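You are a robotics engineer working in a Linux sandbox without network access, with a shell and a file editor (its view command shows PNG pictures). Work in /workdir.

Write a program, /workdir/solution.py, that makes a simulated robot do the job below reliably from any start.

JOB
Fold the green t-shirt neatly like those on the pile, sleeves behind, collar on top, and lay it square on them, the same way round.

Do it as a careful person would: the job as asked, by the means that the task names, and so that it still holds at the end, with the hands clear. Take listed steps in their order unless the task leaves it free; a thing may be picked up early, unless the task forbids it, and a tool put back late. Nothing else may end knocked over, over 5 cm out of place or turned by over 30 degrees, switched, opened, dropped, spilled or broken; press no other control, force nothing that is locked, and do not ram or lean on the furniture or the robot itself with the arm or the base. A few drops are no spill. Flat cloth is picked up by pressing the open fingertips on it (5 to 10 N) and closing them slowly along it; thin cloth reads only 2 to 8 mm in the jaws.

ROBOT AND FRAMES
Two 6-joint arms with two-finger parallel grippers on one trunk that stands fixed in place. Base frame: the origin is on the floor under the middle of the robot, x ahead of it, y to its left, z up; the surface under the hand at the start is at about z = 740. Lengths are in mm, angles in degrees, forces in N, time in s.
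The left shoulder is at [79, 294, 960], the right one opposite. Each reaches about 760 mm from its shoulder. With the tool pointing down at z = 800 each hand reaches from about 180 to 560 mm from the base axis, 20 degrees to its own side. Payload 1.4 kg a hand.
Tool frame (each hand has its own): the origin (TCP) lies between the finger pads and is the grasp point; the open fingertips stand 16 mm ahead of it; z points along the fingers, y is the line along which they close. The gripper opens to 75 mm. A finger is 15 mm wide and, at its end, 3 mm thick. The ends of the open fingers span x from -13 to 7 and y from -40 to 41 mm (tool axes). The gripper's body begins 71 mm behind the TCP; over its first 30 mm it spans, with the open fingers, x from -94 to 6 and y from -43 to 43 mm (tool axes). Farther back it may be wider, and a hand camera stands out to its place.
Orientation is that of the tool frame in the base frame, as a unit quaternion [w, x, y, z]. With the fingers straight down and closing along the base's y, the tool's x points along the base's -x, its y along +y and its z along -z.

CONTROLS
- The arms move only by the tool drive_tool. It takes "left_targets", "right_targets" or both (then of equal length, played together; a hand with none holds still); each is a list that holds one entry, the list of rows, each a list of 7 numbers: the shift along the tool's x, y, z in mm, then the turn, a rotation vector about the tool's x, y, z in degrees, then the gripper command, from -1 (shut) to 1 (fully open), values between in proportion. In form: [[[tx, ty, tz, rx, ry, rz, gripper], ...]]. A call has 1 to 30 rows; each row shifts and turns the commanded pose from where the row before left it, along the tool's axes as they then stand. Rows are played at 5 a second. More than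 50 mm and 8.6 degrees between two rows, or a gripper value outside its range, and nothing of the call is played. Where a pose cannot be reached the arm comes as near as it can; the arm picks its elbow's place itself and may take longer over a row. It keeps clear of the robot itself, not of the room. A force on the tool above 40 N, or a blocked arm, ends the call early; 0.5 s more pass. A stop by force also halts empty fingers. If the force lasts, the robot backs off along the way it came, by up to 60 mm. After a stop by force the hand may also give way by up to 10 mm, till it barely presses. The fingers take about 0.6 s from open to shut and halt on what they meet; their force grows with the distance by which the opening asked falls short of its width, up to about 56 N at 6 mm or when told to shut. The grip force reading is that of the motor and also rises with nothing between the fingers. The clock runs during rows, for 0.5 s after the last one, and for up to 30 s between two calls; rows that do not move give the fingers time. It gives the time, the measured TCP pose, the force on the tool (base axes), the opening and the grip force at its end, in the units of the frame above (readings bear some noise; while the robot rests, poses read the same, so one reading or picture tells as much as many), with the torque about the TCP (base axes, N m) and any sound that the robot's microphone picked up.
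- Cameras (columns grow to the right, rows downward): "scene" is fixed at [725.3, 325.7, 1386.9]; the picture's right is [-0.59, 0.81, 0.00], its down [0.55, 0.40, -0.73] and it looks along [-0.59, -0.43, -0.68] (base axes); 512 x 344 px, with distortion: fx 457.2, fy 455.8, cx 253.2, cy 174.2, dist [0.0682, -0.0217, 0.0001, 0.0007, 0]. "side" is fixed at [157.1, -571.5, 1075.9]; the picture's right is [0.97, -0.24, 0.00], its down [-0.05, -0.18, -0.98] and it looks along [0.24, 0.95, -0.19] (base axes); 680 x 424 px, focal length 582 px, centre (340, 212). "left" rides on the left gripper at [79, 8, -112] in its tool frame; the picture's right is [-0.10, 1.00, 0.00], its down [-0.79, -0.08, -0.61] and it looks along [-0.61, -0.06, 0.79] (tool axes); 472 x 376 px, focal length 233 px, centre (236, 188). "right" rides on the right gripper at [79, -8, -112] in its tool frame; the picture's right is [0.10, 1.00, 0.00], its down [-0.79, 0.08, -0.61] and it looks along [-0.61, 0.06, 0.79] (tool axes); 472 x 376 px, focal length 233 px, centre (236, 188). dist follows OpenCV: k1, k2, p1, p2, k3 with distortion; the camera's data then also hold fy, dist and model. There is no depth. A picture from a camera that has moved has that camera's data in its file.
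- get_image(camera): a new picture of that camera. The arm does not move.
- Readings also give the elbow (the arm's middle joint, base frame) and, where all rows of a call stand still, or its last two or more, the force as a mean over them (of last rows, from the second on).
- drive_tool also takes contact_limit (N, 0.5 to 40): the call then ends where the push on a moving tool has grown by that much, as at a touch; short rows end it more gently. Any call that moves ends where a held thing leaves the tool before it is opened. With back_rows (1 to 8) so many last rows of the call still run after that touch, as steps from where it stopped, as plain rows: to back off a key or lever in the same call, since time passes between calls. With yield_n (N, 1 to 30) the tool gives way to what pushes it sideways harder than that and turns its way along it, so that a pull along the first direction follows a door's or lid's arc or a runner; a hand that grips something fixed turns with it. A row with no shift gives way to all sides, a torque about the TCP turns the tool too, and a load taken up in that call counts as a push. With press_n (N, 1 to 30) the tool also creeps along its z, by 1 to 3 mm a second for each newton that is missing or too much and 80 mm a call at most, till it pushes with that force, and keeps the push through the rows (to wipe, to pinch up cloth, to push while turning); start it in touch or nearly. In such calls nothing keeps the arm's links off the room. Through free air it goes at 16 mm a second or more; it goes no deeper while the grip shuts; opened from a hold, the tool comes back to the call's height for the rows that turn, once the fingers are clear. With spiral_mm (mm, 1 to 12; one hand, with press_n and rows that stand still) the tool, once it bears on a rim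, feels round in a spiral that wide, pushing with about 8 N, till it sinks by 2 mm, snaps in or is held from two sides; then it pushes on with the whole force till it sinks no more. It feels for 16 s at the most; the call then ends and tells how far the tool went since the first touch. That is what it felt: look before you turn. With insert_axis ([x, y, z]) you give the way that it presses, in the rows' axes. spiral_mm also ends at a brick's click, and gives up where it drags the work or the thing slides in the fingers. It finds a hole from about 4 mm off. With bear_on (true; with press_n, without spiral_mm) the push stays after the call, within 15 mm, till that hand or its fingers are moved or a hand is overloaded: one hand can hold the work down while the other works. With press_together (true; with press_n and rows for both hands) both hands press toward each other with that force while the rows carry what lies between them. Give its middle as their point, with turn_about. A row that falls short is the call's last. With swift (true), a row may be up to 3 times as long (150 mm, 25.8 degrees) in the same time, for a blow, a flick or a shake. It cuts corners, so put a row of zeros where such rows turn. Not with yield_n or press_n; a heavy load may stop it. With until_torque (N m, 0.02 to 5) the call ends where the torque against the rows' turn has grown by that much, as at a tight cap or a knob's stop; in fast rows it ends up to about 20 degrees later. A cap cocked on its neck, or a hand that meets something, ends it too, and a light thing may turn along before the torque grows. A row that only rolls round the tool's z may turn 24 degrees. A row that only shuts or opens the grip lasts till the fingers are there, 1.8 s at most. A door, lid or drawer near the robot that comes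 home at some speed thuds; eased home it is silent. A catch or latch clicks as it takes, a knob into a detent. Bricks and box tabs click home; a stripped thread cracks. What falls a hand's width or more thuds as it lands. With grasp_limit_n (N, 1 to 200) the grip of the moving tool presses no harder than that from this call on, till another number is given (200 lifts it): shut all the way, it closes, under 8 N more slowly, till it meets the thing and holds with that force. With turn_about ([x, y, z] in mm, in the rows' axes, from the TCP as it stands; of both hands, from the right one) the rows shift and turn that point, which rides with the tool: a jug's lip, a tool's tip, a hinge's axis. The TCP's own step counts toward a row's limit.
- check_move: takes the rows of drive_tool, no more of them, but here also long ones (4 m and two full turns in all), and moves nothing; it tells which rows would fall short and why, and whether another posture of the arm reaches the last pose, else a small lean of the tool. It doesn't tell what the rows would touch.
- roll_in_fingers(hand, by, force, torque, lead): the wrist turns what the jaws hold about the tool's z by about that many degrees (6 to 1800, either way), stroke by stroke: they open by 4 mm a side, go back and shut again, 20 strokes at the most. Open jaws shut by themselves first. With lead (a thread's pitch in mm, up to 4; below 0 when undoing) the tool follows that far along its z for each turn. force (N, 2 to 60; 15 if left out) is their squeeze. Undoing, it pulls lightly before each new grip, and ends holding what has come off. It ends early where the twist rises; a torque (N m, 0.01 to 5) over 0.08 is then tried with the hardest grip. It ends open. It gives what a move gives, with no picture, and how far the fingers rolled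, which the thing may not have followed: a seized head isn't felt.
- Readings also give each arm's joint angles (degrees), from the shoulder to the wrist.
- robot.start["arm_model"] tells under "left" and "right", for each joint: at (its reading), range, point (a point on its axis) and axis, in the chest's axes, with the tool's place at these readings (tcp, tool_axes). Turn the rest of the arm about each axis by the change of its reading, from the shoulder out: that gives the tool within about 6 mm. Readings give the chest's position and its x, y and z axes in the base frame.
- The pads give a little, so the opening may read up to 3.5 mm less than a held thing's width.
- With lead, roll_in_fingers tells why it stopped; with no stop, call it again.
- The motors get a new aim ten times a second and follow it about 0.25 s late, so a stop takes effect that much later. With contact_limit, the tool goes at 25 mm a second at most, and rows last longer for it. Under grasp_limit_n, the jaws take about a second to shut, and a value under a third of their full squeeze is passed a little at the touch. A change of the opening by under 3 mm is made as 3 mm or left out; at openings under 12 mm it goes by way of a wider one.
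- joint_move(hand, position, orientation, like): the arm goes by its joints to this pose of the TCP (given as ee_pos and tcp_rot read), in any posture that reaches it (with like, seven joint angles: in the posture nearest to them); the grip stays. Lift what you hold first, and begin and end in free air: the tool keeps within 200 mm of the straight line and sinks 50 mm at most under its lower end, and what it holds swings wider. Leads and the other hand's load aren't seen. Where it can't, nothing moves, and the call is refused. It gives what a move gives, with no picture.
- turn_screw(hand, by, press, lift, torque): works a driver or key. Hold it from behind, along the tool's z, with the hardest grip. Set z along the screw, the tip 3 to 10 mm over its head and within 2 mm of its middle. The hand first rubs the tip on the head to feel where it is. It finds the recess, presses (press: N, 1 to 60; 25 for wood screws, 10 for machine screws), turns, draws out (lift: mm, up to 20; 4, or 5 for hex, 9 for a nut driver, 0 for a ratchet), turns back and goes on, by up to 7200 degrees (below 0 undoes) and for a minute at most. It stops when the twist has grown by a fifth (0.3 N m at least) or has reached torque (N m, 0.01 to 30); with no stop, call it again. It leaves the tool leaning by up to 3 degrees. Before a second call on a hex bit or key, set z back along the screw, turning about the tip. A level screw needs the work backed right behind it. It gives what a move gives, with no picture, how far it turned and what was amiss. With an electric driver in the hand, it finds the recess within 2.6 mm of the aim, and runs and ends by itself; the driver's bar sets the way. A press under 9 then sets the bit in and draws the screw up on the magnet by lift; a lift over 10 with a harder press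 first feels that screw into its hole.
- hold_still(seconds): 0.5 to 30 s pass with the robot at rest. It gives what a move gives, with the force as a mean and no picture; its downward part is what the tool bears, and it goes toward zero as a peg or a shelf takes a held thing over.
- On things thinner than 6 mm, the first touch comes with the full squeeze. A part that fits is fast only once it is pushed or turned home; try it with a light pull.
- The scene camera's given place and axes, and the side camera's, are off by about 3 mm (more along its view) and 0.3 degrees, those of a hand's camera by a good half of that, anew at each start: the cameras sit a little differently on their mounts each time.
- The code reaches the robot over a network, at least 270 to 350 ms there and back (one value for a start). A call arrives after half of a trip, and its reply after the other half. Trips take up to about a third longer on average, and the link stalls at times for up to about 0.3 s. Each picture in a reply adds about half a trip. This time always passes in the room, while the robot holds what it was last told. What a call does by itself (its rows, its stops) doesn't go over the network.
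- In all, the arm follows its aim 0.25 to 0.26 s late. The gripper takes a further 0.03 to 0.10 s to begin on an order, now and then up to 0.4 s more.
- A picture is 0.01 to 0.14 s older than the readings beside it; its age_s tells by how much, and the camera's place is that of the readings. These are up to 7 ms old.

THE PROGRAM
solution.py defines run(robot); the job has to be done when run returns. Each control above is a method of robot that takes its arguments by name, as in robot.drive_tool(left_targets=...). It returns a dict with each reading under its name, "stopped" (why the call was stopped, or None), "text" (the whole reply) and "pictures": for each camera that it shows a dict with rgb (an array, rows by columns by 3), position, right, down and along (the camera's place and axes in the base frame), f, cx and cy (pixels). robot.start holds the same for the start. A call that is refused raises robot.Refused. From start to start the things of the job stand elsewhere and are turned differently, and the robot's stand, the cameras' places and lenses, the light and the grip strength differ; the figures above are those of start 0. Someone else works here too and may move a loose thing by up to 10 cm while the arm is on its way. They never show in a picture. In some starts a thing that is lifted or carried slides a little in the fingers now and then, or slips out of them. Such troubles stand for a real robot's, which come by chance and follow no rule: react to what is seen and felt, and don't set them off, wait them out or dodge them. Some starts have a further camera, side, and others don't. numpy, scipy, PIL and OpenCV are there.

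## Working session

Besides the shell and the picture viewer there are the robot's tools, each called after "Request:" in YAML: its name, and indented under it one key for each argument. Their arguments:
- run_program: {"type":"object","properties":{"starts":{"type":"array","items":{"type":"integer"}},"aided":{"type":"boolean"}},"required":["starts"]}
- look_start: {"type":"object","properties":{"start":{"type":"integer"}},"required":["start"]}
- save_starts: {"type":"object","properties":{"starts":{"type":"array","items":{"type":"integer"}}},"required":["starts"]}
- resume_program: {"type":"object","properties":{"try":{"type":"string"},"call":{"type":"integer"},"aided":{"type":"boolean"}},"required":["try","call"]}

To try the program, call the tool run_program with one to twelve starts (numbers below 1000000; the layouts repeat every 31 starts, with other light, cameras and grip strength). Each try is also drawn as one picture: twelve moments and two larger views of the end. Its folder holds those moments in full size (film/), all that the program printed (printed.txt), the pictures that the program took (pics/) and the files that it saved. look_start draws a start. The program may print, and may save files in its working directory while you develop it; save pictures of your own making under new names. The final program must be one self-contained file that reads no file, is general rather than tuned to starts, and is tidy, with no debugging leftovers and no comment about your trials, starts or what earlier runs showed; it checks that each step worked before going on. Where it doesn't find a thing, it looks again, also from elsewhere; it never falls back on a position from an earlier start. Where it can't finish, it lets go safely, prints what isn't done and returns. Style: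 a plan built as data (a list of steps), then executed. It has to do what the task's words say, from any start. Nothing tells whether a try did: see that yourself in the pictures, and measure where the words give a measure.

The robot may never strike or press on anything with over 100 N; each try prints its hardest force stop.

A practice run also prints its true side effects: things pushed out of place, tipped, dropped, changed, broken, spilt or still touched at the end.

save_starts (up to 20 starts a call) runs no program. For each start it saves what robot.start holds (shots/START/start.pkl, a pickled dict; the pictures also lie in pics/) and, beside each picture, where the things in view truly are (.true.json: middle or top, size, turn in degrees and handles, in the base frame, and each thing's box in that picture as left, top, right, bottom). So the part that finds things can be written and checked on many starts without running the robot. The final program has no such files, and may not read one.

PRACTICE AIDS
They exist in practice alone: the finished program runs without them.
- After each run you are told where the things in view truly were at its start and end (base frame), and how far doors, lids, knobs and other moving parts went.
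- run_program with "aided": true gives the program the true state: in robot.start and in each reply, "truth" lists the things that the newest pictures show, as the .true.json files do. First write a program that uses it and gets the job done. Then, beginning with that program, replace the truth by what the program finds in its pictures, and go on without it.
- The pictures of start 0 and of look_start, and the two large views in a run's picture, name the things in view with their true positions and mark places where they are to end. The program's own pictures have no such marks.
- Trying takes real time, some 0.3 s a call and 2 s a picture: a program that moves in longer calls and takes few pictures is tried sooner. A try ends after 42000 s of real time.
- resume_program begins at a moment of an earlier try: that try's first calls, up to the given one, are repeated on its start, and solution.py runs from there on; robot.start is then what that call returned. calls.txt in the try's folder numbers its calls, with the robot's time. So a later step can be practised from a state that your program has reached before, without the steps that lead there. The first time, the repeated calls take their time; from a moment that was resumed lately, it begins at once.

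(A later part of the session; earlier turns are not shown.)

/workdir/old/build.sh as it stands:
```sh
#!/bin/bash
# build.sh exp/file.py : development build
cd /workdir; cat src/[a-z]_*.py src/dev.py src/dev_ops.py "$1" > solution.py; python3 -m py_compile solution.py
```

View /workdir/v/m.png

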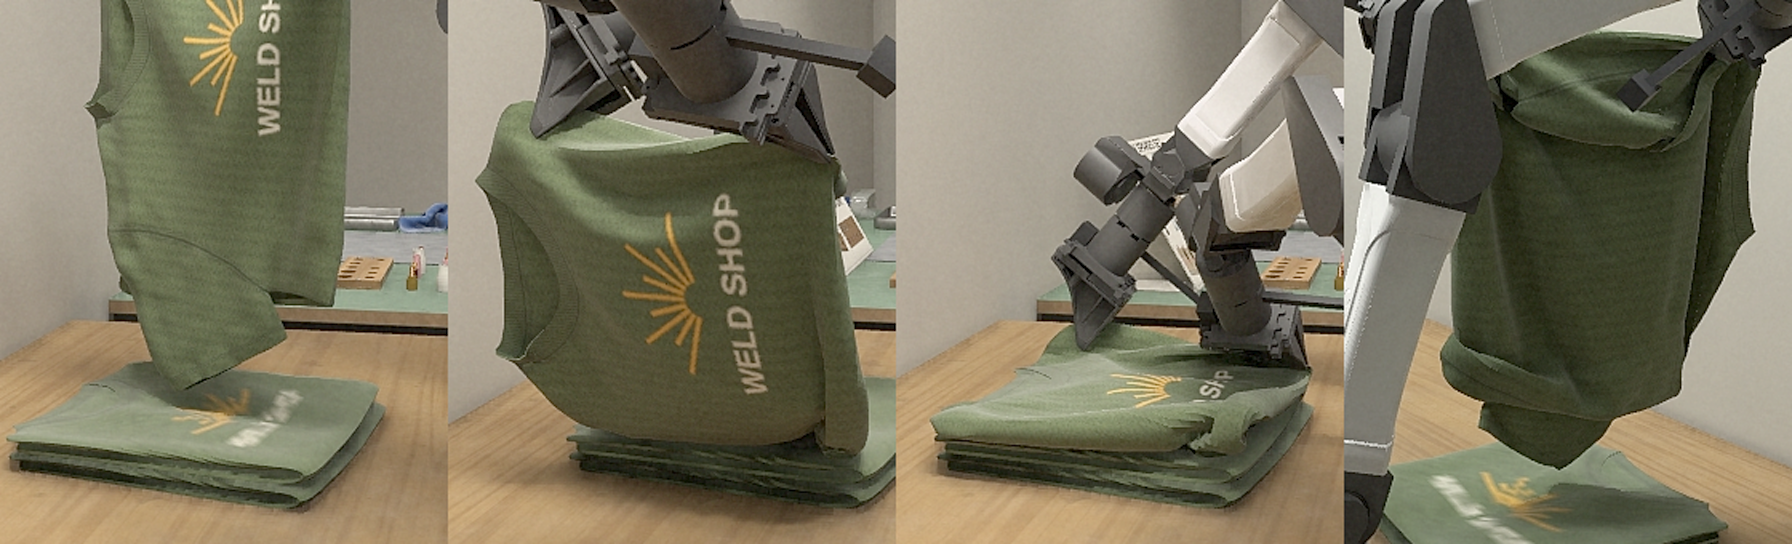

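View /workdir/v/m2.png

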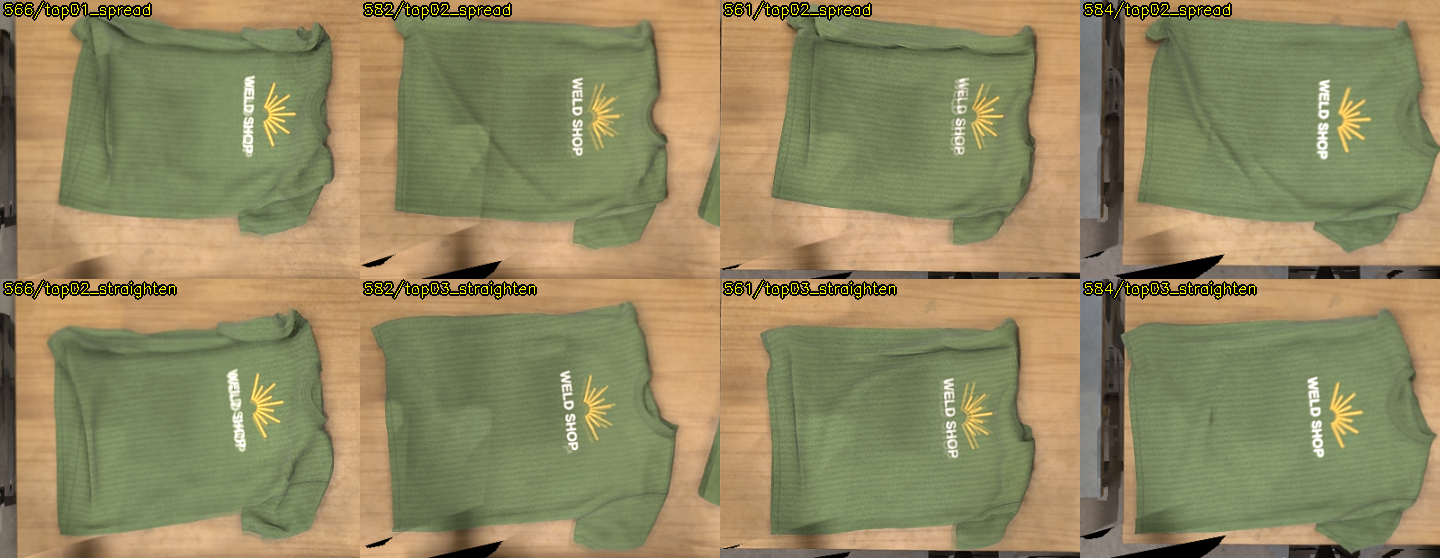

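```bash
cd /workdir && ls && wc -l src/*.py && cat tools/build.sh
```

```text
__pycache__
exp
layouts.pkl
old
pics
runs
shapes.pkl
shots
solution.py
src
start0
tools
v
  136 src/a_kin.py
  246 src/c_eyes.py
  189 src/d_arms.py
  149 src/dev.py
  191 src/e_cloth.py
  149 src/f_hands.py
  117 src/g_routes.py
  330 src/h_job.py
   53 src/i_plan.py
 1560 total
#!/bin/bash
# build.sh final | build.sh 'python lines for the dev build' [exp file]
cd /workdir
if [ "$1" = final ]; then cat src/[a-z]_*.py > solution.py; else (cat src/[a-z]_*.py src/dev.py; echo "$1"; [ -n "$2" ] && cat "$2") > solution.py; fi
python3 -m py_compile solution.py
```

```bash
cd /workdir && cat src/h_job.py src/i_plan.py
```

```text
# ---------------------------------------------------------------- the job

SURVEY = [[0, 0, 80, 80, 90, 0], [0, 20, 60, 84, 75, -90], [0, 0, 80, 84, 120, -90], [0, 20, 110, 45, 115, -80],
          [-10, 35, 80, 50, 90, 20], [0, 15, 90, 70, 90, 30], [-20, 10, 70, 84, 90, 60], [0, 0, 80, 84, 90, 90],
          [0, 0, 80, 84, 70, 90], [20, 10, 70, 84, 74, 110]]
SWEEP = [{"right": [-50, 0, 95, 84, 80, 100]}, {"right": [-55, 25, 55, 84, 85, 35]}] + [
    {"left": [l, 22, 58, 84, 66, 90 + l], "right": [r, 22, 58, 84, 66, 90 + r]}
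    for l, r in ((14, -50), (-8, -30), (-30, -8), (-50, 14))]
ELSEWHERE = [{h: q for h in HANDS} for q in ([-20, 5, 75, 84, 90, 0], [0, 5, 75, 84, 90, 90], [18, 10, 70, 84, 72, 108])]

INSET = 33.                 # the hands hold the cross fold this far inside its ends
# The way of the hands over the pile as they trail the left flap onto it and then fold the shirt over the flap:
# the rear hand's place to the left of the pile's middle, its height over the top, and the skew of the hands' line.
TRAILING = [(-30, 450, 14), (40, 400, 12), (173, 345, 7), (220, 300, 6.3)]
FOLDING = [(152, 265, 5), (48, 192, 2), (-45, 100, 0), (-116, 38, -1.5), (-132, 20, -2)]


class Job:
    def __init__(self, robot):
        self.rig = Rig(robot.start)
        self.hands = Hands(robot, self.rig)
        self.views, self.thorough = None, False
        self.pile = self.home = self.staging = self.half = None
        self.pile_z = TABLE_Z + 39

    # ------------------------------------------------------------ looking

    def pictures(self, postures, hands=HANDS):
        views = []
        for goals in postures:
            goals = {h: q for h, q in goals.items() if h in hands}
            self.hands.must(self.hands.posture(goals))
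            views += [self.hands.look(h) for h in goals]
        return views

    def top(self, z=TABLE_Z + 3):
        """The table from above; it is looked at anew if anything may have changed."""
        if self.views is None:
            self.views = self.pictures(SWEEP + (ELSEWHERE if self.thorough else []))
        return TopView(self.views, self.rig.table, z)

    def see_pile(self):
        cloth = self.top(self.pile_z).cloth
        if self.half:
            cloth = cloth & ~footprint(self.half.blob.rim)
        try:
            self.pile = find_pile(cloth, self.pile)
        except Again:
            if not (self.pile and self.pile.still_in(cloth)):
                raise
        return self.pile

    def shirt_in(self, top):
        found = patches(top.cloth & ~footprint(self.pile.outline(16)))
        if not found or found[0].area < 50000:
            raise Again("the shirt is not in sight")
        return found[0]

    def see_shirt(self):
        self.see_pile()
        return self.shirt_in(self.top())

    def read_shirt(self, blob, collar, z):
        """Finds the lettering on a shirt; if no picture shows all of it, a hand goes to look from right above."""
        sign = TopView.place(np.argwhere(self.top(z).print & blob.mask)[:, ::-1])
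        if len(sign) < 60:
            raise Again("the shirt does not lie face up")
        sign = np.median(sign, axis=0)
        readings = [line for line in (read_lettering(v, sign, z) for v in self.views) if line]
        if not readings:
            spot = sign - 52 * compass(collar)
            hand = "left" if spot[1] > 0 else "right"
            out = heading(spot - shoulder(hand)[:2])
            yaw = out + wrap(collar - out, 180)
            self.hands.park(*HANDS)
            self.hands.hover({hand: (spot - 15 * compass(yaw), tool(yaw))}, 1., z + 270)
            self.views.append(self.hands.look(hand))
            readings = [read_lettering(self.views[-1], sign, z)]
        if not readings[0]:
            raise Again("the shirt's lettering was not made out")
        return Shirt(blob, readings)

    def approach(self, grasps, opening, z=TABLE_Z + 3, height=20.):
        """Hovers over the places of a grasp and checks there that the cloth still lies as it was seen."""
        before, self.views = self.top(z), None
        idle = [h for h in HANDS if h not in grasps]
        if idle:
            self.hands.park(*idle)
        self.hands.hover(grasps, opening, z + 102)
        hand, (xy, _) = next(iter(grasps.items()))
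        view = self.hands.look(hand)
        now = TopView([view], self.rig.table, z)
        changed = before.cloth & ~now.cloth | now.cloth & ~before.covers(view.pose[0] - z * UP, height)
        changed &= now.seen & before.seen & footprint(Frame(xy, 0).box(340, 340))
        if z < TABLE_Z + 10:
            changed &= ~footprint(self.pile.outline(70))
        elif self.half:
            changed &= self.half.blob.field > 70
        if cv2.erode(np.uint8(changed), disc(6)).sum() > 60:
            raise Again("the cloth has been moved")

    # ------------------------------------------------------------ steps

    def calibrate(self):
        views = self.pictures([{h: q for h in HANDS} for q in SURVEY] + (ELSEWHERE if self.thorough else []))
        self.views = self.pictures(SWEEP)
        if self.rig.fit(views + self.views + [self.hands.look("scene")]) < .55:
            raise Again("the table's edges were not made out")

    def make_room(self):
        """Slides the pile aside if it stands where the heap has to be drawn to."""
        heap = Heap(self.see_shirt())
        if reach("right", plan_drag(heap, self.pile, self.rig.table[0])[1]) > PINCH_REACH + 5:
            room = self.pile.outline()[:, 1].min() - self.rig.table[2]
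            self.slide(self.pile, Frame(self.pile.at(0, -min(room - 20, 130)), self.pile.heading))

    def draw_heap_near(self):
        for _ in range(2):
            heap = Heap(self.see_shirt())
            shift, _ = plan_drag(heap, self.pile, self.rig.table[0])
            if reach("right", heap.shoulder) < PINCH_REACH or np.linalg.norm(shift) < 25:
                break
            xy = heap.tip + 20 * compass(heap.axis)
            grasp = {"right": (xy, pinch_axes("right", xy, heap.axis - 76))}
            self.approach(grasp, .8, height=60.)
            self.hands.pinch(grasp)
            self.hands.haul({"right": [(*xy, 774), (*(xy + shift + 12 * unit(shift)), 774)]})
            self.hands.release("right")
        if reach("right", Heap(self.see_shirt()).shoulder) > FULL_REACH:
            raise Again("the heap's shoulder is out of reach")

    def spread(self):
        """Hangs the shirt by one side, from shoulder and hem, and lays it out face up."""
        hands, heap = self.hands, Heap(self.see_shirt())
        xy = Frame(heap.shoulder, heap.shoulder_out).at(-16, -12)
        grasp = {"right": (xy, pinch_axes("right", xy, heap.shoulder_out))}
        twist = {"right": wrap(yaw_of(grasp["right"][1]) - heap.shoulder_out, 180)}
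        self.approach(grasp, .6, height=60.)
        hands.pinch(grasp)

        def hem_grasp(corner):
            inside = corner - 22 * compass(heap.hem_out)
            return {"left": (inside, pinch_axes("left", inside, heap.hem_out - 180))}

        grasp = hem_grasp(heap.hem)
        aside = plan_aside(hands.aim("right"), heap, grasp["left"])
        hands.haul({"right": [(*xy, 816), aside]})
        hands.hover(grasp, .3)
        close_up = patches(TopView([hands.look("left")], self.rig.table).cloth)
        if close_up and abs(close_up[0].outside(heap.hem[None])[0]) < 25:
            grasp = hem_grasp(close_up[0].extreme(heap.hem_out, heap.hem, 35))
        twist["left"] = wrap(yaw_of(grasp["left"][1]) - heap.hem_out, 180)
        hands.pinch(grasp)

        y = max(self.pile.outline()[:, 1].max() + 375, min(90, self.rig.table[3] - 350))
        hands.haul({"right": [(aside[0], aside[1] - 40, 965), (420, y - 245, 1036, twist["right"])],
                    "left": [(*grasp["left"][0], 835), (420, y + 245, 1036, twist["left"])]})
        span = hands.stretch((420, y, 1036), 570, 720, twist) + 5
        hands.haul_pair([(392, y, 1284), (287, y, 1272)], span, twist)
        hands.haul_pair([(280, y, 1188), (385, y, 1066), (588, y, 867), (701, y, 773)], span, twist)
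        hands.release(*HANDS)

    def see_body(self):
        body = self.read_shirt(self.see_shirt(), -90, TABLE_Z + 5)
        if (abs(wrap(body.heading + 90)) > 30 or body.room(0, 0, 180) < HEM - 70
                or min(body.room(CREASE, 0, deg) for deg in (90, -90)) < SIDE):
            raise Again("the shirt does not lie spread out")
        return body

    def straighten(self):
        """Slides the spread shirt nearer by its near side; that pulls it square and rolls its far side out."""
        hands, body = self.hands, self.see_body()
        corner = body.blob.extreme(body.heading - 135, body.at(-HEM, -SEAM), 150)
        places = {"left": corner + spin(body.heading) @ [45, 26],
                  "right": body.at(min(150, body.room(0, 25 - SEAM, 0) - 45), 20 - SEAM)}
        grasps = {h: (xy, pinch_axes(h, xy, 0, 360)) for h, xy in places.items()}
        self.approach(grasps, .3)
        x = max(NEAREST_X, self.rig.table[0] + 18)
        hands.wipe(grasps, {h: (x, xy[1] + SIGN[h] * 10) for h, xy in places.items()})

    def fold_across(self):
        """Lifts the shirt by its middle, so that the hem falls behind, and lays it down with the collar away."""
        hands, body = self.hands, self.see_body()
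        self.staging = plan_staging(self.home or self.pile, self.rig.table[0])
        fold = halved_at(self.staging, self.rig.table[0])
        near = body.at(CREASE, INSET - min(body.room(CREASE, 0, -90), SEAM))
        wanted = min(body.room(CREASE, 0, 90), SEAM) - INSET
        far = next(xy for xy in (body.at(CREASE, wanted - less) for less in range(0, 400, 5))
                   if reach("left", xy) < PINCH_REACH + 20)
        grasps = {h: (xy, pinch_axes(h, xy, body.heading + 90, 360)) for h, xy in (("right", near), ("left", far))}
        twist = {h: yaw_of(R) - body.heading for h, (_, R) in grasps.items()}
        self.approach({"right": grasps["right"]}, .6)
        hands.pinch({"right": grasps["right"]}, 2.4)
        hands.join("left", grasps["left"], .6, least=2.4)

        middle, span = (near + far) / 2, np.linalg.norm(far - near)
        raised = (445, middle[1], 890, body.heading + 22)
        hands.haul_pair([(*middle, 785, body.heading + 3), raised], span + 10, twist)
        span = hands.stretch(raised, span + 30, span + 120, twist)

        def over_fold(ahead, z):
            return (*fold.at(ahead, span / 2 + INSET - SEAM - 15), z, fold.heading)

        hands.haul_pair([(455, 140, 1050, -55), (490, 170, 1130, -38), (560, 200, 1160, -22), over_fold(375, 1160)],
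                        span, twist)
        hands.haul_pair([over_fold(340, 1078), over_fold(60, 792), over_fold(20, 762)], span, twist)
        hands.release(*HANDS, opening=0.)

    def see_half(self):
        half = self.read_shirt(self.see_shirt(), self.staging.heading, TABLE_Z + 9)
        if abs(wrap(half.heading)) > 50 or max(abs(half.room(0, left, 180) + CREASE) for left in (-SIDE, 0)) > 45:
            raise Again("the shirt does not lie folded in half")
        self.half = half

    def fetch_pile(self):
        """Slides the pile, under the open fingertips, to where both hands reach over it."""
        for _ in range(3):
            pile = self.see_pile()
            if np.linalg.norm(pile.origin - self.staging.origin) < 45:
                return
            self.slide(pile, self.staging)
        raise Trouble("the pile does not follow the hand")

    def slide(self, pile, goal):
        hands = self.hands
        # The soft arm trails its aim, in place and in turn.
        beyond = goal.origin + 22 * unit(goal.origin - pile.origin) - [12, 0]
        way = np.linspace([*pile.origin, pile.heading], [*beyond, goal.heading + .35 * (goal.heading - pile.heading)], 7)
        for lean in range(0, 50, 5):
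            axes = [tool(deg, lean) for deg in way[:, 2]]
            if min(slack("right", *tips_at(w[:2], self.pile_z + dz, R)[:2])
                   for w, R in zip(way, axes) for dz in (-28, 40)) > 3:
                break
        self.approach({"right": (pile.origin, axes[0])}, 1., self.pile_z)
        self.home = self.home or pile
        for z in np.arange(self.pile_z - 2, TABLE_Z - 20, -12):
            hands.must(hands.move({"right": [tips_at(pile.origin, dz, axes[0]) for dz in (z + 12, z)]}, 25.))
            if hands.tips("right")[2] - z > 18:
                break
        self.pile_z, self.pile = hands.tips("right")[2], pile.placed(goal)
        hands.must(hands.move({"right": [tips_at(w[:2], self.pile_z - 26, R) for w, R in zip(way, axes)]}, 22.))
        here, R = hands.tips("right")[:2], hands.at("right")[1]
        hands.must(hands.move({"right": [tips_at(here, self.pile_z + dz, R) for dz in (-10, 8, 70)]}))

    def fold_sides(self):
        """Lifts the halved shirt by its right fold line, so that flap and sleeve fall behind,
        lays its left flap on the pile and folds the rest over it."""
        self.see_half()
        hands, pile, half = self.hands, self.pile, self.half
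        below = half.room(0, -SIDE, 180)
        over_hem = np.clip(HEM - 2 * below - 34, SHOULDER - 22, half.room(0, -SIDE, 0) - 25)
        places = {"left": half.at(16 - below, -SIDE), "right": half.at(over_hem, -SIDE)}
        grasps = {h: (xy, pinch_axes(h, xy, half.heading, 360)) for h, xy in places.items()}
        twist = {h: yaw_of(R) - half.heading - 90 for h, (_, R) in grasps.items()}
        self.approach({"left": grasps["left"]}, 1.)
        hands.pinch({"left": grasps["left"]}, 4.5)
        hands.join("right", grasps["right"], 1., least=4.5, onward=-8 * compass(half.heading))
        self.half = None

        middle, span = (places["left"] + places["right"]) / 2, np.linalg.norm(places["left"] - places["right"])
        raised = (410, middle[1] + 20, 935, half.heading + 85)
        hands.haul_pair([(*middle, 805, half.heading + 90), raised], span + 5, twist)
        span = hands.stretch(raised, span + 25, span + 110, twist) - 4
        back = 16 - (below + PEAK) / 2

        def over_pile(left, height, skew):
            line = min(pile.heading - skew, -10 - skew if skew > 10 else 90)        # high up, the arms need more room
            return (*(pile.at(back, left) + span / 2 * compass(line)), self.pile_z + height, line + 90)

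        hands.haul_pair([(405, middle[1], 1195, half.heading + 85), over_pile(130, 500, 11), over_pile(-30, 495, 14)],
                        span, twist)
        for stretch in (TRAILING, FOLDING):
            hands.haul_pair([over_pile(*way) for way in stretch], span, twist)
        self.pile_z += 14
        hands.release(*HANDS)

    def see_stack(self):
        pile, top = self.pile, self.top(self.pile_z)
        stack = next(blob for blob in patches(top.cloth) if blob.outside(pile.origin[None])[0] < 0)
        self.see_pile()
        shirt = self.read_shirt(stack, pile.heading, self.pile_z + 11)
        if (np.percentile(outside_box(stack.rim, pile, pile.length, pile.width), 97) > 32
                or abs(wrap(shirt.heading - pile.heading)) > 12 or abs(pile.local(shirt.origin)[1]) > 30):
            raise Again("the shirt does not lie square on the pile")

    def return_pile(self):
        """Pushes the pile back to its place by its left edge, in stages with a look after each."""
        hands = self.hands
        for _ in range(10 if self.home else 0):
            push = plan_push(self.see_pile(), self.home)
            if not push:
                break
            hand, opening, way = push

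            def beside(k, out, up):
                spot, tips, R = way[k]
                return tips_at(tips[:2] + out * compass(spot.heading + 90), tips[2] + up, R, opening)

            self.views = None
            hands.park(OTHER[hand])
            hands.hover({hand: (way[0][1][:2] + 50 * compass(self.pile.heading + 90), way[0][2])}, opening, self.pile_z + 90)
            hands.must(hands.move({hand: [beside(0, 50, up) for up in (50, 22, 9, 0)]}))
            self.pile = self.pile.placed(way[len(way) // 2][0])
            hands.move({hand: [beside(k, 0, 0) for k in [*range(0, len(way) - 1, 2), -1]]}, 30.)
            away = hands.tips(hand) + np.r_[40 * compass(way[-1][0].heading + 90), 8]
            hands.must(hands.move({hand: [tips_at(away[:2], away[2], hands.aim(hand)[1])]}))
            hands.must(hands.carry({hand: [(*away[:2], self.pile_z + 90)]}))

    def see_home(self):
        if self.home:
            pile = self.see_pile()
            if np.linalg.norm(pile.origin - self.home.origin) > 45 or abs(wrap(pile.heading - self.home.heading)) > 27:
                raise Again("the pile stands off its place")

    def let_go(self):
        """Lowers whatever is still held onto the middle of the table, and takes both hands away."""
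        hands = self.hands
        holding = [h for h in HANDS if hands.holds(h)]
        if holding:
            middle = np.mean([hands.tips(h) for h in holding], axis=0)
            shift = np.array([np.clip(middle[0], 400, 520), np.clip(middle[1], 0, 200), middle[2]]) - middle
            if middle[2] > self.pile_z + 50:
                hands.carry({h: [hands.tips(h) + shift, (*(hands.tips(h) + shift)[:2], 775)] for h in holding})
            hands.release(*holding)
        low = [h for h in HANDS if hands.at(h)[0][2] < self.pile_z + 50]
        if low:
            hands.carry({h: [hands.tips(h) + 25 * UP, hands.tips(h) + 110 * UP] for h in low}, grip=1.)
        hands.park(*HANDS)


# ---------------------------------------------------------------- the plan

# Each step: what it is for, how it is done, and how it is checked.
PLAN = [
    ("calibrate arms and cameras on the table's edges", Job.calibrate, Job.see_shirt),
    ("make room beside the heap", Job.make_room, None),
    ("bring the heap within reach", Job.draw_heap_near, None),
    ("spread the shirt out", Job.spread, Job.see_body),
    ("pull it straight", Job.straighten, Job.see_body),
    ("fold the hem behind", Job.fold_across, Job.see_half),
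    ("bring the pile within reach", Job.fetch_pile, None),
    ("fold the sides and sleeves behind, onto the pile", Job.fold_sides, Job.see_stack),
]
# These are done even when the plan breaks off.
CLOSING = [
    ("put the pile back in its place", Job.return_pile, Job.see_home),
    ("take the hands away", Job.let_go, None),
]


def attempt(job, action):
    """Runs an action; if it asks for a new look, it gets one from more places, twice at most."""
    for retry in range(3):
        try:
            return action(job)
        except Again:
            if retry == 2:
                raise
            job.let_go()
            job.views, job.thorough = None, True


def execute(job, steps):
    """Returns True if every step was done and passed its check."""
    for k, (purpose, *actions) in enumerate(steps):
        try:
            for action in filter(None, actions):
                job.thorough = False
                attempt(job, action)
        except (Trouble, job.hands.robot.Refused) as trouble:
            print("Not done: %s (%s)." % ("; ".join(step[0] for step in steps[k:]), trouble))
            job.let_go()
            job.views = None
            return False
    return True


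def run(robot):
    job = Job(robot)
    if execute(job, PLAN) & execute(job, CLOSING):
        print("The shirt is folded and lies on the pile.")
```

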